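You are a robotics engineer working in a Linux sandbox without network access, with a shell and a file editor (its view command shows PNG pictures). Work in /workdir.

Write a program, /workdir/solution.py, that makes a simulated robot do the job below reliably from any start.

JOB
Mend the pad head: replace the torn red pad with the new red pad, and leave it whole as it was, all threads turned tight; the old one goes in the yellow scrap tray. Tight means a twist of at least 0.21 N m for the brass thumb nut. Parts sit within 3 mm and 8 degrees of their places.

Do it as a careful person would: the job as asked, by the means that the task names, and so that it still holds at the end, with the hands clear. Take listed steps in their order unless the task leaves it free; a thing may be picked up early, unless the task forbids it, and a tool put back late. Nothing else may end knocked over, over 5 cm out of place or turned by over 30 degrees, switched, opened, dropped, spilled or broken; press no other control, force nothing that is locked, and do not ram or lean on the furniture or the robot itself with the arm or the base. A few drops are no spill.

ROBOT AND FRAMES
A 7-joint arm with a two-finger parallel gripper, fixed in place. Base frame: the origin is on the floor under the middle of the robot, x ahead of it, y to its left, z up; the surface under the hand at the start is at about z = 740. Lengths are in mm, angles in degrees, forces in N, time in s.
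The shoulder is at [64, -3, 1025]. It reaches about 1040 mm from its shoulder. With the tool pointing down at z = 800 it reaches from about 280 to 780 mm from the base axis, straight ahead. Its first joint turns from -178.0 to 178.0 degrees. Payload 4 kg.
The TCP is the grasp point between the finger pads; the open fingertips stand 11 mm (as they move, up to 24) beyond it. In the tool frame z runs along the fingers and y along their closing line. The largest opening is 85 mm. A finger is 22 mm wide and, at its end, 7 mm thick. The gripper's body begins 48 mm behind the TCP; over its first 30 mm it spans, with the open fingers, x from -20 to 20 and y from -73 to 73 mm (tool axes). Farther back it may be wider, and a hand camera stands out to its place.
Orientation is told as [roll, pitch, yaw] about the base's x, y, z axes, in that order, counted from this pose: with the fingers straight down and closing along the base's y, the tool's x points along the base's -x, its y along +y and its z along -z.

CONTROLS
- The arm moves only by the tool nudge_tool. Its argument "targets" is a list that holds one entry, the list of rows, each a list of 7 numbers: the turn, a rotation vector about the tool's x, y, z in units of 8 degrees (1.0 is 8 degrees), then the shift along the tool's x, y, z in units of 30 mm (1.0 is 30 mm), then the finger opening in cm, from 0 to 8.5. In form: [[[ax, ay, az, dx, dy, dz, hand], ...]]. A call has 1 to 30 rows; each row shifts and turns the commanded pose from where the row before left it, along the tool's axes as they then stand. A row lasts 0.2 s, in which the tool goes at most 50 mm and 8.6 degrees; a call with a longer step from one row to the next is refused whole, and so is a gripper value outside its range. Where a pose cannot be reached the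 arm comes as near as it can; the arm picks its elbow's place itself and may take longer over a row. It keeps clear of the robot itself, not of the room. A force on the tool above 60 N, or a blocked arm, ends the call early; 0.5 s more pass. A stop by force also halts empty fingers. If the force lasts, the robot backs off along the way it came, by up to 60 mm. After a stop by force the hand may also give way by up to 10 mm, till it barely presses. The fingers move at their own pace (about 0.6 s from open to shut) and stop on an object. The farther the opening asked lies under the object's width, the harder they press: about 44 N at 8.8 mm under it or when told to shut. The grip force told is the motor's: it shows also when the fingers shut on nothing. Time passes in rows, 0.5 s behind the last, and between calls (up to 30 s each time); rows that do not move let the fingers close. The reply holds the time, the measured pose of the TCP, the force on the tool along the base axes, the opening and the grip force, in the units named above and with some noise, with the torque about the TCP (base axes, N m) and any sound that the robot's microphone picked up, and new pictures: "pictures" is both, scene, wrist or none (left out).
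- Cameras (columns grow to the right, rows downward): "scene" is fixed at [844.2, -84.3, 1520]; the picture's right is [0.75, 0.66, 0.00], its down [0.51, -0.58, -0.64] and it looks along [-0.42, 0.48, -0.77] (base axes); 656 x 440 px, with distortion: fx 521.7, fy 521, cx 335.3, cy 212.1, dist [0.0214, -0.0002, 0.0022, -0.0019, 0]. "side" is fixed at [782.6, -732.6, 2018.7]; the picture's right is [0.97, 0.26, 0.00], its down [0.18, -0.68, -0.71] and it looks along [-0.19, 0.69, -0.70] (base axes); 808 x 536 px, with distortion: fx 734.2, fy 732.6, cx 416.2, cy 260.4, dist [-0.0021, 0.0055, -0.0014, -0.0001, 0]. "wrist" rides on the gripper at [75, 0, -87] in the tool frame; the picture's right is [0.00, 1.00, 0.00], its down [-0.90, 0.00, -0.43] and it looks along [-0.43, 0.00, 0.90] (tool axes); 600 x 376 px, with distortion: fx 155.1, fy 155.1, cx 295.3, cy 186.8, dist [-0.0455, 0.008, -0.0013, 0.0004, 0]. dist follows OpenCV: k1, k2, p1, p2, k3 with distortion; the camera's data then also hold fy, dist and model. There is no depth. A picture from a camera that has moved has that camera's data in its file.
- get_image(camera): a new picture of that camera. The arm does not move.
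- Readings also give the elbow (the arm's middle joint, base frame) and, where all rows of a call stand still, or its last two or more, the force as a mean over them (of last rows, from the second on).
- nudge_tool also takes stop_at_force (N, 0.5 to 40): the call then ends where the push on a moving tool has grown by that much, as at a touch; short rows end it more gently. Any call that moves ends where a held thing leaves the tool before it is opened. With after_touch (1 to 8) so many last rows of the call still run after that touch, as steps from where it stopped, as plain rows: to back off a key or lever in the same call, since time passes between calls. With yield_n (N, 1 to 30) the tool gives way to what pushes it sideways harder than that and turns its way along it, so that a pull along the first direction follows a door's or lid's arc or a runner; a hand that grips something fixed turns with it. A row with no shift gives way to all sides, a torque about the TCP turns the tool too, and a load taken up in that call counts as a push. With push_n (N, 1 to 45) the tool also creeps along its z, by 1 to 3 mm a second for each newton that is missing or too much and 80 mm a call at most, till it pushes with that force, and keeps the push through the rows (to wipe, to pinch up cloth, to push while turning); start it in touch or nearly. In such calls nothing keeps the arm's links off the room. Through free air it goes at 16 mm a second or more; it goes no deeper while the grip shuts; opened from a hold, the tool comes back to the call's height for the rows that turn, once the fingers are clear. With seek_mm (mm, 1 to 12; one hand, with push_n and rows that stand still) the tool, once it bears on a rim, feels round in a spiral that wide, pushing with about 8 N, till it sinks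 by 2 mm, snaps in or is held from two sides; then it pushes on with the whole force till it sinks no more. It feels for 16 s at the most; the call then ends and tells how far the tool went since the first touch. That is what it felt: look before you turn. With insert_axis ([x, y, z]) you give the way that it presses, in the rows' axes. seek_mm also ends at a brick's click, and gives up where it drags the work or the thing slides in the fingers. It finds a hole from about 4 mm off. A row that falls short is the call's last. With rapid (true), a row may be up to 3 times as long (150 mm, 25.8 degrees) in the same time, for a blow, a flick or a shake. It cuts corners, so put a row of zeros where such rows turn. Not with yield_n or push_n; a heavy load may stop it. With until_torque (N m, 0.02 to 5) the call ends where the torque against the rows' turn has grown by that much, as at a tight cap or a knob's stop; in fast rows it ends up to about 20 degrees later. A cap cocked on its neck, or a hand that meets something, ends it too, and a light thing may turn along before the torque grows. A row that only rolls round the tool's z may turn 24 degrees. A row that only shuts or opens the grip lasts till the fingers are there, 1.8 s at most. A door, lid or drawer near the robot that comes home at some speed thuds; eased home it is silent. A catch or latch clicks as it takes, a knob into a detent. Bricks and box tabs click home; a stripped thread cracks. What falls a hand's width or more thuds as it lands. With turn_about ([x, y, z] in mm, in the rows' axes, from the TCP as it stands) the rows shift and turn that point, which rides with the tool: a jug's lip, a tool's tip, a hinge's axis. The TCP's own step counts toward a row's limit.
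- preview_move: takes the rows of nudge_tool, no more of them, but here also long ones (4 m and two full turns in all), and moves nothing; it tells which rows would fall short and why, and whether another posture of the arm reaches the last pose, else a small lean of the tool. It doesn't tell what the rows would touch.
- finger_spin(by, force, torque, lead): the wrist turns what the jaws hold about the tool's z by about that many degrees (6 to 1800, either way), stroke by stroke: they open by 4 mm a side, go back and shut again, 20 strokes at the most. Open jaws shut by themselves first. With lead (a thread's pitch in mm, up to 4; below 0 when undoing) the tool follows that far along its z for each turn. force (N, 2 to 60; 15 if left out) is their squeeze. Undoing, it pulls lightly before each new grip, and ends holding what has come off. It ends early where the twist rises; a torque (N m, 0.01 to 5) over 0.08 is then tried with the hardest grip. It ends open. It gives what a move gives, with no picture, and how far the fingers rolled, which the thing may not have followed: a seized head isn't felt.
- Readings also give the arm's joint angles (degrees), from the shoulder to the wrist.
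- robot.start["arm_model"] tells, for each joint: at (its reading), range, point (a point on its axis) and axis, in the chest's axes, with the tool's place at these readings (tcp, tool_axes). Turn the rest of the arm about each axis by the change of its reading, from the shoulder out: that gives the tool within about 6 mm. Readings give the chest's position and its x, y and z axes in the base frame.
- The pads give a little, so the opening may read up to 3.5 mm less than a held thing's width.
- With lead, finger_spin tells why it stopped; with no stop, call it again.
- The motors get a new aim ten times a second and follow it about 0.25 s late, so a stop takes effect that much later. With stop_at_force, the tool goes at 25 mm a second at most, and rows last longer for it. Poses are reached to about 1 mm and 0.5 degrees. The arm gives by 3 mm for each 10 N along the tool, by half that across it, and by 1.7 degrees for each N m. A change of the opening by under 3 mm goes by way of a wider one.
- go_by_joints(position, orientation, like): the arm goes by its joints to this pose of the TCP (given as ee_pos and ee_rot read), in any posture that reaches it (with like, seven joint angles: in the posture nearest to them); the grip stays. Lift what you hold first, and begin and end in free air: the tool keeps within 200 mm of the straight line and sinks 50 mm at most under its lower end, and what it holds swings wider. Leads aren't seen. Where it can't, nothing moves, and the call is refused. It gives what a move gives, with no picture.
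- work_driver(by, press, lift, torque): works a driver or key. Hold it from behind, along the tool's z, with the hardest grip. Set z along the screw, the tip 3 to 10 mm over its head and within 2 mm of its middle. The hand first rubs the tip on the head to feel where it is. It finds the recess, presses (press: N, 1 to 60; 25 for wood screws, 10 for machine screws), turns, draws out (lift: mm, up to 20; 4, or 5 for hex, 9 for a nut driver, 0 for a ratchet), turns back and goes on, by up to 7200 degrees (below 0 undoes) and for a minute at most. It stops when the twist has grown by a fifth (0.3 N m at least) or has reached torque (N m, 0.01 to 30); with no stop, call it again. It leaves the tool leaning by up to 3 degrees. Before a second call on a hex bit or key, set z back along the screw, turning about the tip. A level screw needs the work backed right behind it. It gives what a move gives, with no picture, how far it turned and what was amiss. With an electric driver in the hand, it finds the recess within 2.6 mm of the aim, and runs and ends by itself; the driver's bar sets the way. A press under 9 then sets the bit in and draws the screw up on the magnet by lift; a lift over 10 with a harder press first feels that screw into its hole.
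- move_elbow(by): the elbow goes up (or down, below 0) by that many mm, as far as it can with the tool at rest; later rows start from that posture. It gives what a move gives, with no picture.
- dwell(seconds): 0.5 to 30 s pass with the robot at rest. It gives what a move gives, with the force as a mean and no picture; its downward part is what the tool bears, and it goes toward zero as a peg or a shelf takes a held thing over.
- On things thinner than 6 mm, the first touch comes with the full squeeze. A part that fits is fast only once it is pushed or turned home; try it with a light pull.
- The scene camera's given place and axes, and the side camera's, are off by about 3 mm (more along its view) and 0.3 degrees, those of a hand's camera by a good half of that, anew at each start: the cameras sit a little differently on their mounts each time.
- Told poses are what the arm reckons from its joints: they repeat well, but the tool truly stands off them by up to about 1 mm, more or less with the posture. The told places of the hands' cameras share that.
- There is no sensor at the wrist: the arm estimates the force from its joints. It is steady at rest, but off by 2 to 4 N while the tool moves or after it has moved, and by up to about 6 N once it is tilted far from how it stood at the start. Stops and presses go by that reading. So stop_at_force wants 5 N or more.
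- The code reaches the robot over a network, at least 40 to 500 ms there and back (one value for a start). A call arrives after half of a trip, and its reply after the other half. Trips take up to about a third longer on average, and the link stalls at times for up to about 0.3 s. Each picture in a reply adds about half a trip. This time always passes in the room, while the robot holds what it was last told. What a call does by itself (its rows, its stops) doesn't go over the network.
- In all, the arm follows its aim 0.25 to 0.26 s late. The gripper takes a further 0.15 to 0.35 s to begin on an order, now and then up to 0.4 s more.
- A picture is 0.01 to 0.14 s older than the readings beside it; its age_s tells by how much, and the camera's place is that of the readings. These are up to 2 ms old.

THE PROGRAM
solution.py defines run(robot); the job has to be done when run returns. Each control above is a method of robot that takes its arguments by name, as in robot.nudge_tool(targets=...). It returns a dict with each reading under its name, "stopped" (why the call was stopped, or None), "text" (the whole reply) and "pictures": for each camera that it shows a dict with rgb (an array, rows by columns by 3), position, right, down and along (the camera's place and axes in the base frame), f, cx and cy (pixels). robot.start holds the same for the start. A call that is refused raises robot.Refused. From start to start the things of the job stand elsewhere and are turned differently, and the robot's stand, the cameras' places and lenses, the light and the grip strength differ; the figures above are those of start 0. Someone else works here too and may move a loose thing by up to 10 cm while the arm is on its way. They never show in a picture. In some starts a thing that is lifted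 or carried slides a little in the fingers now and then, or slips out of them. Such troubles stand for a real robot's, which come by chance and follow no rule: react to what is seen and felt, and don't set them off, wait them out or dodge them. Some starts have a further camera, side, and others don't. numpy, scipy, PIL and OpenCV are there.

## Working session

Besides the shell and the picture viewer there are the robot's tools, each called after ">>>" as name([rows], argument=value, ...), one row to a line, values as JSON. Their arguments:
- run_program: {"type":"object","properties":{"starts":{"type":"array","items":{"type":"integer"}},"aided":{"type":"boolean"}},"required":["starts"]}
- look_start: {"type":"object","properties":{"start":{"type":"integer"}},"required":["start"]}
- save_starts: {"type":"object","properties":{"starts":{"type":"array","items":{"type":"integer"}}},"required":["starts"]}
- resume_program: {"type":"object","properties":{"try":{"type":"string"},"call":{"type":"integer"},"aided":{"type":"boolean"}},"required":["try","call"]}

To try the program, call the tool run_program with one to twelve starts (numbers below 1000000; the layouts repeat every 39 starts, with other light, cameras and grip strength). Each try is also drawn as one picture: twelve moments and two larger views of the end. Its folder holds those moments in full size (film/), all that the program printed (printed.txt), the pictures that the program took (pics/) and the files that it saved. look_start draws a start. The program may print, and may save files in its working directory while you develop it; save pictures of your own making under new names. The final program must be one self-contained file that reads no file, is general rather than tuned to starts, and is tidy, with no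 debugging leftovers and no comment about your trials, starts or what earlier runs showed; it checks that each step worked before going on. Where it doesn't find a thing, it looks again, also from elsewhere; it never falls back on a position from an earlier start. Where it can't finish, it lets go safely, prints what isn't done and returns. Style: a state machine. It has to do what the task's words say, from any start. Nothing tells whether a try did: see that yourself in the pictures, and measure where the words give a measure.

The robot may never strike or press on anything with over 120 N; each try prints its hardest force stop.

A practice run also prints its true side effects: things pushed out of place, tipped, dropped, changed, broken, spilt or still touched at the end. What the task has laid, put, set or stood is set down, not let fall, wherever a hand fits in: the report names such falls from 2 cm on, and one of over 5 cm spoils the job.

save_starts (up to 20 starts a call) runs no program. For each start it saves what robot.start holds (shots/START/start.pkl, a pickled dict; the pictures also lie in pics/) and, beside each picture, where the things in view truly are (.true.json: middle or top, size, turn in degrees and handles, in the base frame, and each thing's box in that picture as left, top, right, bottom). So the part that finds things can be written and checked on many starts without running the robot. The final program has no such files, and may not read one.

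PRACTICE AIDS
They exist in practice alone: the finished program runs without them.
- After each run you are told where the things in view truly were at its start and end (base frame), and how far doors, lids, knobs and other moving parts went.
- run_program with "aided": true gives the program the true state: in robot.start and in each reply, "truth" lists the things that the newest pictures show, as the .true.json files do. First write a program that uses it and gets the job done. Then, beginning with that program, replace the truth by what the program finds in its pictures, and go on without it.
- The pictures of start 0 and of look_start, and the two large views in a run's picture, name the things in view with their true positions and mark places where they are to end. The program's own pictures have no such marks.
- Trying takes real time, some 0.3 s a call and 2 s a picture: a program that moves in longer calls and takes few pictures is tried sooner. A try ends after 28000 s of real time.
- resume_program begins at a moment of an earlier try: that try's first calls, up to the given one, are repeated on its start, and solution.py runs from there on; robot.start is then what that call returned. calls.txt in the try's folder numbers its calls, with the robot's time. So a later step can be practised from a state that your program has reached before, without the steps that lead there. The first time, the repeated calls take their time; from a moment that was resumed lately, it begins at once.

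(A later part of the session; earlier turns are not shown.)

```bash
cd /workdir; sed -n '/^== LOCATE thumb nut call 316/,$p' runs/009_start0/log.txt | grep -v quality | cut -c1-330 | sed -n 8,125p
```

```text
    fit NUT n3 sup 0.99 step [ -0.28  -2.82 -18.8   -0.5   -0.27  -1.4 ] -> [626.31 344.04 741.   -60.35  -0.27  -0.49]
    fit NUT n3 sup 0.99 step [-0.12  0.19  0.    0.    0.    1.31] -> [626.41 344.23 740.4  -59.05   0.     0.  ]
    fit NUT n3 sup 1.00 step [ 0.11  2.85  0.45  0.59  0.39 -0.31] -> [626.27 344.03 740.85 106.71   0.39   0.59]
    fit NUT n3 sup 1.00 step [ 0.15 -0.19  0.    0.    0.   -0.95] -> [626.41 344.23 740.4  105.76   0.     0.  ]
    fit NUT n3 sup 1.00 step [ 2.65 -2.22  4.9  -7.5  -1.1  -1.03] -> [ 626.35  343.98  740.85 -127.74   -0.71    0.34]
    fit NUT n3 sup 0.99 step [-0.23 -0.09  0.    0.    0.   -0.5 ] -> [ 626.42  344.22  740.4  -128.24    0.      0.  ]
== PICK thumb nut call 322 t 701.9 cpu 36
    grasp Grip(width=30, tips=3.5, squeeze=9, squares=True) [ 0.   0.  26.9  0.   0.   0. ] open 48
  #323 nudge9  t706.7 p[626.9, 343.8, 793.0] r[-0.1, 0.0, -59.0] F[0.4, -2.0, 2.4] Tz0.04 w48.4 g0.1 j3 -30.3 j7 76.3 
  #324 nudge1 {'pictures': 'wrist'} t707.6 p[626.8, 344.0, 793.3] r[0.0, 0.0, -59.0] F[0.21, -2.29, 2.49] Tz0.01 w48.4 g0.1 j3 -30.3 j7 76.3 
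    fit NUT n1 sup 1.00 step [ 0.11 -0.24  0.    0.    0.   -1.13] -> [626.26 344.01 740.4  -60.37   0.     0.  ]
  #325 nudge2  t708.9 p[626.0, 343.8, 787.4] r[0.0, 0.0, -60.3] F[-0.4, -0.6, 0.7] Tz-0.05 w48.4 g0.0 j3 -30.0 j7 74.9 
  #326 nudge5 {'stop_at_force': 8.0} t710.7 p[626.3, 343.9, 769.4] r[0.0, 0.0, -60.3] F[-1.5, 0.4, 0.0] Tz-0.15 w48.4 g0.2 j3 -29.6 j7 74.7 
  #327 nudge1  t711.6 p[626.2, 343.9, 769.8] r[0.0, 0.0, -60.3] F[-1.34, 0.05, 0.0] Tz-0.18 w48.4 g0.1 j3 -29.6 j7 74.7 
  #328 nudge2  t712.7 p[626.1, 343.9, 767.7] r[0.0, 0.0, -60.3] F[-1.1, -0.2, 0.3] Tz-0.18 w48.4 g0.1 j3 -29.5 j7 74.7 
  #329 nudge2  t714.5 p[626.2, 343.8, 768.0] r[-0.1, 0.0, -60.3] F[-1.37, -0.62, 0.3] Tz-0.18 w29.3 g34.1 j3 -29.6 j7 74.7 
      T brass thumb nut [626.0, 344.0, 748.0] yaw 16.0 tilt 0 z [740.0, 756.0]
  #330 nudge1 {'pictures': 'wrist'} t715.4 p[626.2, 343.8, 768.0] r[-0.1, 0.0, -60.3] F[-1.81, -0.69, 1.78] Tz-0.17 w29.3 g34.8 j3 -29.6 j7 74.7 
    fit NUT n1 sup 1.00 step [ 0.08 -0.54  0.    0.    0.   -0.11] -> [625.83 343.67 740.4  -60.48   0.     0.  ]
== LIFT thumb nut call 330 t 715.4 cpu 36
  #331 nudge7 {'stop_at_force': 16} t717.7 p[626.4, 344.5, 786.8] r[0.0, 0.0, -60.3] F[0.4, 0.3, -1.1] Tz-0.12 w29.3 g34.8 j3 -29.8 j7 75.0 
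      T brass thumb nut [626.0, 344.0, 767.0] yaw 16.0 tilt 0 z [759.0, 775.0]
== FIT thumb nut call 331 t 717.7 cpu 36
  #332 nudge12  t720.9 p[540.6, 393.2, 835.8] r[-0.1, -0.1, -45.2] F[0.19, -0.41, -0.78] Tz-0.03 w29.3 g34.6 j3 -34.5 j7 78.0 
      T brass thumb nut [541.0, 393.0, 816.0] yaw 31.0 tilt 0 z [808.0, 824.0]
  #333 nudge1 {'pictures': 'wrist'} t721.8 p[540.5, 393.1, 836.7] r[-0.1, -0.1, -45.2] F[0.87, -0.81, 0.03] Tz-0.04 w29.3 g34.4 j3 -34.5 j7 78.0 
      T brass thumb nut [541.0, 393.0, 817.0] yaw 31.0 tilt 0 z [809.0, 825.0]
    fit NUT n1 sup 1.00 step [-0.23 -0.05  0.71 -0.13 -1.4  -0.14] -> [540.01 392.98 809.81 -45.52  -1.5   -0.13]
  #334 nudge2  t723.1 p[540.8, 393.2, 833.4] r[-0.1, -0.1, -44.7] F[1.0, -0.6, 1.0] Tz0.0 w29.3 g35.1 j3 -34.6 j7 78.3 
      T brass thumb nut [541.0, 393.0, 813.0] yaw 31.0 tilt 0 z [805.0, 821.0]
  #335 nudge2 {'stop_at_force': 8.0} t724.2 p[540.1, 392.4, 829.3] r[-0.1, -0.1, -44.7] F[0.8, -1.0, 2.0] Tz-0.01 w29.3 g35.2 j3 -34.5 j7 78.2 
      T brass thumb nut [540.0, 392.0, 809.0] yaw 31.0 tilt 0 z [801.0, 817.0]
  #336 nudge2  t725.4 p[539.9, 392.3, 827.7] r[-0.1, -0.1, -44.7] F[0.9, -0.6, 1.4] Tz-0.01 w29.3 g34.6 j3 -34.4 j7 78.2 
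      T brass thumb nut [540.0, 392.0, 808.0] yaw 31.0 tilt 0 z [800.0, 816.0]
  #337 nudge2  t726.5 p[540.8, 392.8, 826.2] r[0.0, 0.4, -44.7] F[0.4, -1.4, 1.1] Tz0.0 w29.3 g34.5 j3 -34.6 j7 78.5 
      T brass thumb nut [541.0, 393.0, 806.0] yaw 31.0 tilt 0 z [798.0, 814.0]
  #338 nudge2  t727.6 p[540.8, 392.9, 825.1] r[-0.1, -0.1, -44.7] F[1.0, -1.1, 0.3] Tz0.01 w29.3 g35.2 j3 -34.3 j7 78.2 
      T brass thumb nut [541.0, 393.0, 805.0] yaw 31.0 tilt 0 z [797.0, 813.0]
  #339 nudge2  t728.8 p[540.2, 392.5, 823.5] r[-0.1, -0.1, -44.7] F[1.9, -0.2, -0.3] Tz-0.02 w29.3 g34.4 j3 -34.3 j7 78.1 
      T brass thumb nut [540.0, 392.0, 803.0] yaw 31.0 tilt 0 z [795.0, 811.0]
  #340 nudge2  t729.9 p[540.2, 392.6, 823.5] r[-0.1, -0.1, -44.7] F[1.5, -0.4, -0.5] Tz-0.03 w29.3 g34.8 j3 -34.3 j7 78.1 
  #341 nudge2  t731.0 p[540.9, 393.2, 822.1] r[-0.1, -0.1, -45.2] F[1.0, -0.2, 0.7] Tz-0.04 w29.3 g34.3 j3 -34.1 j7 77.7 
      T brass thumb nut [541.0, 393.0, 802.0] yaw 31.0 tilt 0 z [794.0, 810.0]
  #342 nudge6 {'stop_at_force': 5} t733.0 p[540.6, 392.5, 818.0] r[-0.1, 0.4, -44.7] F[-0.7, 0.7, 0.2] Tz-0.07 w29.3 g34.5 j3 -34.4 j7 78.4 
      T brass thumb nut [541.0, 392.0, 798.0] yaw 31.0 tilt 0 z [790.0, 806.0]
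  #343 nudge5 {'stop_at_force': 6} t734.7 p[540.5, 392.6, 815.4] r[-0.3, 0.1, -44.7] F[0.6, 1.2, 2.5] Tz-0.04 w29.3 g34.8 j3 -34.1 j7 78.2 
      T brass thumb nut [541.0, 393.0, 796.0] yaw 31.0 tilt 0 z [788.0, 804.0]
  #344 nudge1  t735.6 p[540.5, 392.6, 815.4] r[-0.3, 0.1, -44.7] F[0.59, 1.07, 2.55] Tz-0.03 w29.3 g35.0 j3 -34.1 j7 78.2 
  #345 nudge1  t736.5 p[540.5, 392.6, 815.4] r[-0.3, 0.1, -44.7] F[0.49, 1.06, 2.65] Tz-0.04 w29.3 g34.4 j3 -34.1 j7 78.2 
== SCREW thumb nut call 345 t 736.5 cpu 36
  #346 nudge2  t738.5 p[540.6, 392.6, 815.4] r[-0.3, 0.2, -44.7] F[-0.35, 0.0, -0.33] Tz-0.08 w39.1 g0.0 j3 -34.1 j7 78.3 
  #347 nudge5  t740.6 p[540.7, 392.1, 812.7] r[0.2, 0.2, 20.3] F[0.6, -0.2, 0.3] Tz-0.04 w39.1 g0.1 j3 -61.2 j7 131.4 
  #348 nudge3  t742.0 p[539.8, 391.9, 815.0] r[0.2, 0.2, 32.0] F[0.5, -2.3, 0.2] Tz-0.04 w39.1 g0.1 j3 -62.6 j7 142.6 
  #349 nudge2  t743.1 p[540.0, 391.9, 815.2] r[0.2, 0.1, 31.9] F[0.0, -2.7, 0.4] Tz-0.07 w39.1 g0.0 j3 -62.6 j7 142.5 
  #350 nudge2  t744.2 p[540.1, 393.2, 815.3] r[-0.3, 0.1, 32.4] F[0.9, -2.4, 0.9] Tz-0.04 w39.1 g0.1 j3 -62.4 j7 142.8 
  #351 nudge2  t746.3 p[540.5, 392.7, 815.5] r[-0.2, 0.1, 32.4] F[0.79, -2.58, 1.11] Tz-0.09 w29.9 g43.2 j3 -62.5 j7 142.9 
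  #352 nudge2  t747.4 p[540.5, 392.7, 815.5] r[-0.2, 0.1, 32.4] F[-0.5, -2.6, 3.8] Tz-0.06 w29.9 g43.1 j3 -62.4 j7 142.9 
  #353 nudge14  t752.7 p[540.8, 392.5, 814.2] r[-0.1, 0.1, 106.0] F[-2.8, -2.7, 4.3] Tz0.03 w29.9 g23.7 j3 54.9 j7 -85.6 
      T brass thumb nut [541.0, 393.0, 795.0] yaw 105.0 tilt 0 z [787.0, 803.0]
  #354 nudge14  t758.9 p[540.5, 392.8, 813.5] r[0.2, -0.1, 32.5] F[-1.0, -1.9, 0.9] Tz-0.01 w39.1 g0.1 j3 -70.9 j7 140.3 
  #355 nudge14  t764.6 p[540.5, 392.8, 812.6] r[-0.3, 0.2, 106.1] F[2.2, -4.9, 1.2] Tz-0.03 w29.3 g18.7 j3 60.2 j7 -83.5 
      T brass thumb nut [541.0, 393.0, 794.0] yaw -180.0 tilt 0 z [786.0, 802.0]
  #356 nudge14  t770.3 p[540.0, 393.1, 813.0] r[-0.3, -0.1, 32.4] F[0.6, -0.6, 0.6] Tz0.05 w39.7 g0.0 j3 -66.7 j7 141.1 
  #357 nudge14  t776.0 p[540.6, 392.4, 811.7] r[-0.1, 0.2, 105.9] F[1.2, -4.6, 1.1] Tz-0.03 w29.9 g20.5 j3 57.0 j7 -84.8 
      T brass thumb nut [541.0, 393.0, 793.0] yaw -106.0 tilt 0 z [785.0, 801.0]
  #358 nudge14  t781.7 p[540.1, 392.6, 810.7] r[0.1, 0.0, 32.1] F[0.9, -0.5, 1.3] Tz-0.03 w39.1 g0.1 j3 -66.1 j7 141.1 
  #359 nudge14  t787.5 p[540.7, 392.3, 810.0] r[-0.1, 0.0, 106.1] F[1.0, -5.2, 0.7] Tz0.07 w28.7 g18.7 j3 58.8 j7 -83.7 
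      T new red pad [466.0, 468.0, 783.0] yaw 135.0 tilt 0 z [762.0, 805.0]
      T brass thumb nut [541.0, 393.0, 792.0] yaw -30.0 tilt 0 z [784.0, 800.0]
  #360 nudge14  t793.2 p[540.8, 392.6, 809.9] r[0.0, -0.1, 32.3] F[-0.3, -0.8, 0.0] Tz0.0 w39.7 g0.0 j3 -59.5 j7 143.6 
  #361 nudge14  t799.2 p[540.4, 392.8, 808.7] r[-0.1, 0.2, 106.3] F[-0.3, -1.4, 0.9] Tz-0.06 w29.9 g19.8 j3 58.8 j7 -83.7 
      T brass thumb nut [541.0, 393.0, 791.0] yaw 44.0 tilt 0 z [783.0, 799.0]
  #362 nudge14  t804.8 p[540.3, 392.8, 808.7] r[0.0, -0.1, 32.4] F[0.3, 0.3, -0.3] Tz-0.08 w39.1 g0.0 j3 -60.8 j7 143.0 
  #363 nudge14  t810.5 p[540.4, 392.8, 807.8] r[-0.3, 0.2, 106.0] F[-0.5, -5.3, 1.6] Tz-0.01 w29.3 g19.0 j3 53.9 j7 -85.8 
      T brass thumb nut [541.0, 393.0, 790.0] yaw 120.0 tilt 0 z [782.0, 798.0]
  #364 nudge14  t816.3 p[540.4, 393.2, 808.0] r[0.1, -0.2, 32.3] F[-1.3, -0.6, -0.9] Tz0.0 w39.7 g0.2 j3 -65.6 j7 141.3 
  #365 nudge14  t822.2 p[540.3, 393.0, 807.1] r[-0.1, 0.1, 106.3] F[-0.5, -2.6, -0.5] Tz-0.06 w29.9 g20.4 j3 62.5 j7 -82.3 
      T brass thumb nut [541.0, 393.0, 789.0] yaw -166.0 tilt 0 z [781.0, 797.0]
  #366 nudge14  t827.9 p[540.0, 393.2, 806.6] r[0.1, -0.1, 32.4] F[-1.0, -1.6, 0.3] Tz0.01 w39.1 g0.0 j3 -62.5 j7 142.4 
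== TIGHTEN thumb nut call 366 t 827.9 cpu 37
  #367 nudge6  t830.1 p[540.5, 392.9, 807.0] r[-0.1, 0.1, -49.8] F[0.0, -1.1, -0.1] Tz-0.07 w39.1 g0.1 j3 -1.1 j7 90.5 
  #368 nudge2  t831.2 p[540.3, 392.8, 807.5] r[0.2, 0.1, -50.1] F[0.1, -1.3, -0.3] Tz-0.12 w39.1 g0.0 j3 -1.1 j7 90.3 
  #369 nudge2  t832.3 p[539.8, 392.2, 808.4] r[0.2, 0.1, -50.1] F[0.2, -1.1, -0.4] Tz-0.15 w39.1 g0.0 j3 -1.1 j7 90.3 
  #370 nudge2  t833.5 p[540.4, 392.9, 808.2] r[-0.3, 0.1, -50.1] F[0.2, -1.3, -0.3] Tz-0.16 w39.1 g0.1 j3 -1.1 j7 90.3 
  #371 finge {'by': 720, 'force': 20, 'torque': 0.38, 'lead': 1.25} t851.4 p[540.2, 393.1, 808.1] r[0.1, -0.1, 170.8] F[0.38, -0.79, -0.49] Tz-0.04 w45.2 g0.1 j3 25.2 j7 -34.5 fingers rolled: 194.0 | strokes: 3 | stopped: the twist at the wrist rose to the torque asked for
      T brass thumb nut [541.0, 393.0, 788.0] yaw 5.0 tilt 0 z [780.0, 796.0]
  #372 nudge4  t852.9 p[540.4, 393.4, 838.2] r[0.0, -0.1, 170.8] F[-1.0, -0.9, 1.5] Tz-0.08 w45.2 g0.0 j3 25.6 j7 -35.2 
== CHECK thumb nut call 372 t 852.9 cpu 37
  #373 nudge26  t858.9 p[622.2, 311.4, 865.1] r[-0.2, -0.1, -44.9] F[-1.5, -0.13, 1.83] Tz-0.03 w85.3 g0.0 j3 -6.9 j7 103.0 
  #374 nudge1 {'pictures': 'wrist'} t859.8 p[622.3, 311.4, 865.3] r[-0.2, -0.1, -44.9] F[-1.6, -0.11, 1.85] Tz-0.04 w85.3 g0.1 j3 -6.9 j7 103.0 
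  #375 nudge8  t862.3 p[533.6, 300.4, 865.2] r[0.0, -0.1, -44.9] F[0.46, 0.51, -0.29] Tz0.09 w85.3 g0.1 j3 -6.4 j7 99.0 
  #376 nudge1 {'pictures': 'wrist'} t863.3 p[533.6, 300.4, 865.1] r[-0.1, -0.1, -44.9] F[0.62, 0.71, -0.11] Tz0.09 w85.3 g0.0 j3 -6.4 j7 99.0 
  #377 nudge8  t865.8 p[540.8, 392.5, 865.4] r[-0.1, -0.1, -44.9] F[0.13, -0.2, -0.78] Tz-0.07 w85.3 g0.1 j3 -6.5 j7 92.7 
  #378 nudge1 {'pictures': 'wrist'} t866.7 p[540.8, 392.5, 865.5] r[-0.1, -0.1, -44.9] F[0.05, -0.46, -1.3] Tz-0.09 w85.3 g0.0 j3 -6.5 j7 92.7 
    fit NUT n3 sup 0.91 step [-0.73  0.17  0.19 -0.1   0.63 -0.05] -> [539.76 393.14 780.59 -45.02   0.63  -0.1 ]
== NEXT thumb nut call 378 t 866.7 cpu 37
== PICK thumb nut call 378 t 866.7 cpu 37
    grasp Grip(width=30, tips=3.5, squeeze=9, squares=True) [ 0.   0.  26.9  0.   0.   0. ] open 48
  #379 nudge11  t870.4 p[508.4, 550.0, 793.5] r[-0.1, -0.2, -44.4] F[-0.6, -1.5, -0.6] Tz-0.03 w48.4 g0.1 j3 -6.0 j7 83.2 
  #380 nudge1 {'pictures': 'wrist'} t871.3 p[508.3, 550.1, 794.0] r[-0.1, -0.2, -44.4] F[-0.42, -1.58, -0.28] Tz-0.05 w48.4 g0.0 j3 -6.0 j7 83.2 
    fit NUT n1 sup 1.00 step [ 1.02 -0.16  0.    0.    0.    0.1 ] -> [508.98 549.65 740.4  -44.51   0.     0.  ]
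  #381 nudge2  t872.6 p[509.3, 549.5, 787.8] r[-0.1, -0.2, -44.4] F[0.5, 0.1, 0.2] Tz-0.02 w48.4 g0.1 j3 -6.0 j7 83.3 
  #382 nudge5 {'stop_at_force': 8.0} t874.4 p[508.9, 549.8, 768.6] r[-0.1, 0.3, -44.4] F[-0.8, -0.3, 0.7] Tz0.09 w48.4 g0.1 j3 -6.2 j7 83.4 
  #383 nudge1  t875.3 p[508.9, 550.0, 769.3] r[0.0, 0.3, -44.4] F[-0.62, 0.04, 0.85] Tz0.04 w48.4 g0.0 j3 -6.2 j7 83.4 
  #384 nudge2  t876.5 p[508.9, 549.9, 766.9] r[-0.1, 0.3, -44.4] F[-0.4, 0.6, 1.0] Tz0.05 w48.4 g0.0 j3 -6.2 j7 83.4 
  #385 nudge2  t878.0 p[508.9, 550.2, 766.7] r[-0.1, 0.0, -44.8] F[-0.63, 0.87, 0.08] Tz0.02 w29.6 g39.2 j3 -6.0 j7 82.8 
  #386 nudge1 {'pictures': 'wrist'} t878.9 p[508.9, 550.2, 766.7] r[-0.1, 0.0, -44.8] F[-0.73, 0.52, -0.14] Tz0.02 w29.6 g38.8 j3 -6.0 j7 82.8 
    fit NUT n1 sup 1.00 step [ 0.29 -0.33  0.    0.    0.   -1.23] -> [508.96 549.21 740.4  -45.74   0.     0.  ]
== LIFT thumb nut call 386 t 878.9 cpu 37
  #387 nudge7 {'stop_at_force': 16} t881.2 p[509.3, 549.9, 786.9] r[0.0, 0.0, -44.8] F[1.6, -1.0, -2.4] Tz-0.13 w29.6 g38.6 j3 -6.1 j7 82.9 
      T brass thumb nut [510.0, 549.0, 768.0] yaw 22.0 tilt 0 z [760.0, 776.0]
== FIT thumb nut call 387 t 881.2 cpu 37
  #388 nudge13  t884.6 p[391.5, 542.4, 834.6] r[0.1, 0.0, -44.3] F[-0.2, -0.9, -1.5] Tz-0.01 w29.6 g39.1 j3 -5.4 j7 74.5 
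      T brass thumb nut [392.0, 542.0, 816.0] yaw 23.0 tilt 0 z [808.0, 824.0]
  #389 nudge1 {'pictures': 'wrist'} t885.5 p[391.4, 542.4, 834.3] r[0.1, 0.0, -44.3] F[-0.15, -0.9, -1.25] Tz0.0 w29.6 g39.1 j3 -5.4 j7 74.5 
    fit NUT n1 sup 1.00 step [-0.08  0.01  0.46 -0.24 -1.33 -0.22] -> [391.48 541.54 808.46 -45.47  -1.32  -0.04]
  #390 nudge2  t886.9 p[391.4, 542.6, 831.2] r[0.1, 0.0, -44.3] F[0.9, -0.9, -0.6] Tz0.01 w29.6 g39.0 j3 -5.4 j7 74.5 
      T brass thumb nut [392.0, 542.0, 813.0] yaw 23.0 tilt 0 z [805.0, 821.0]
```

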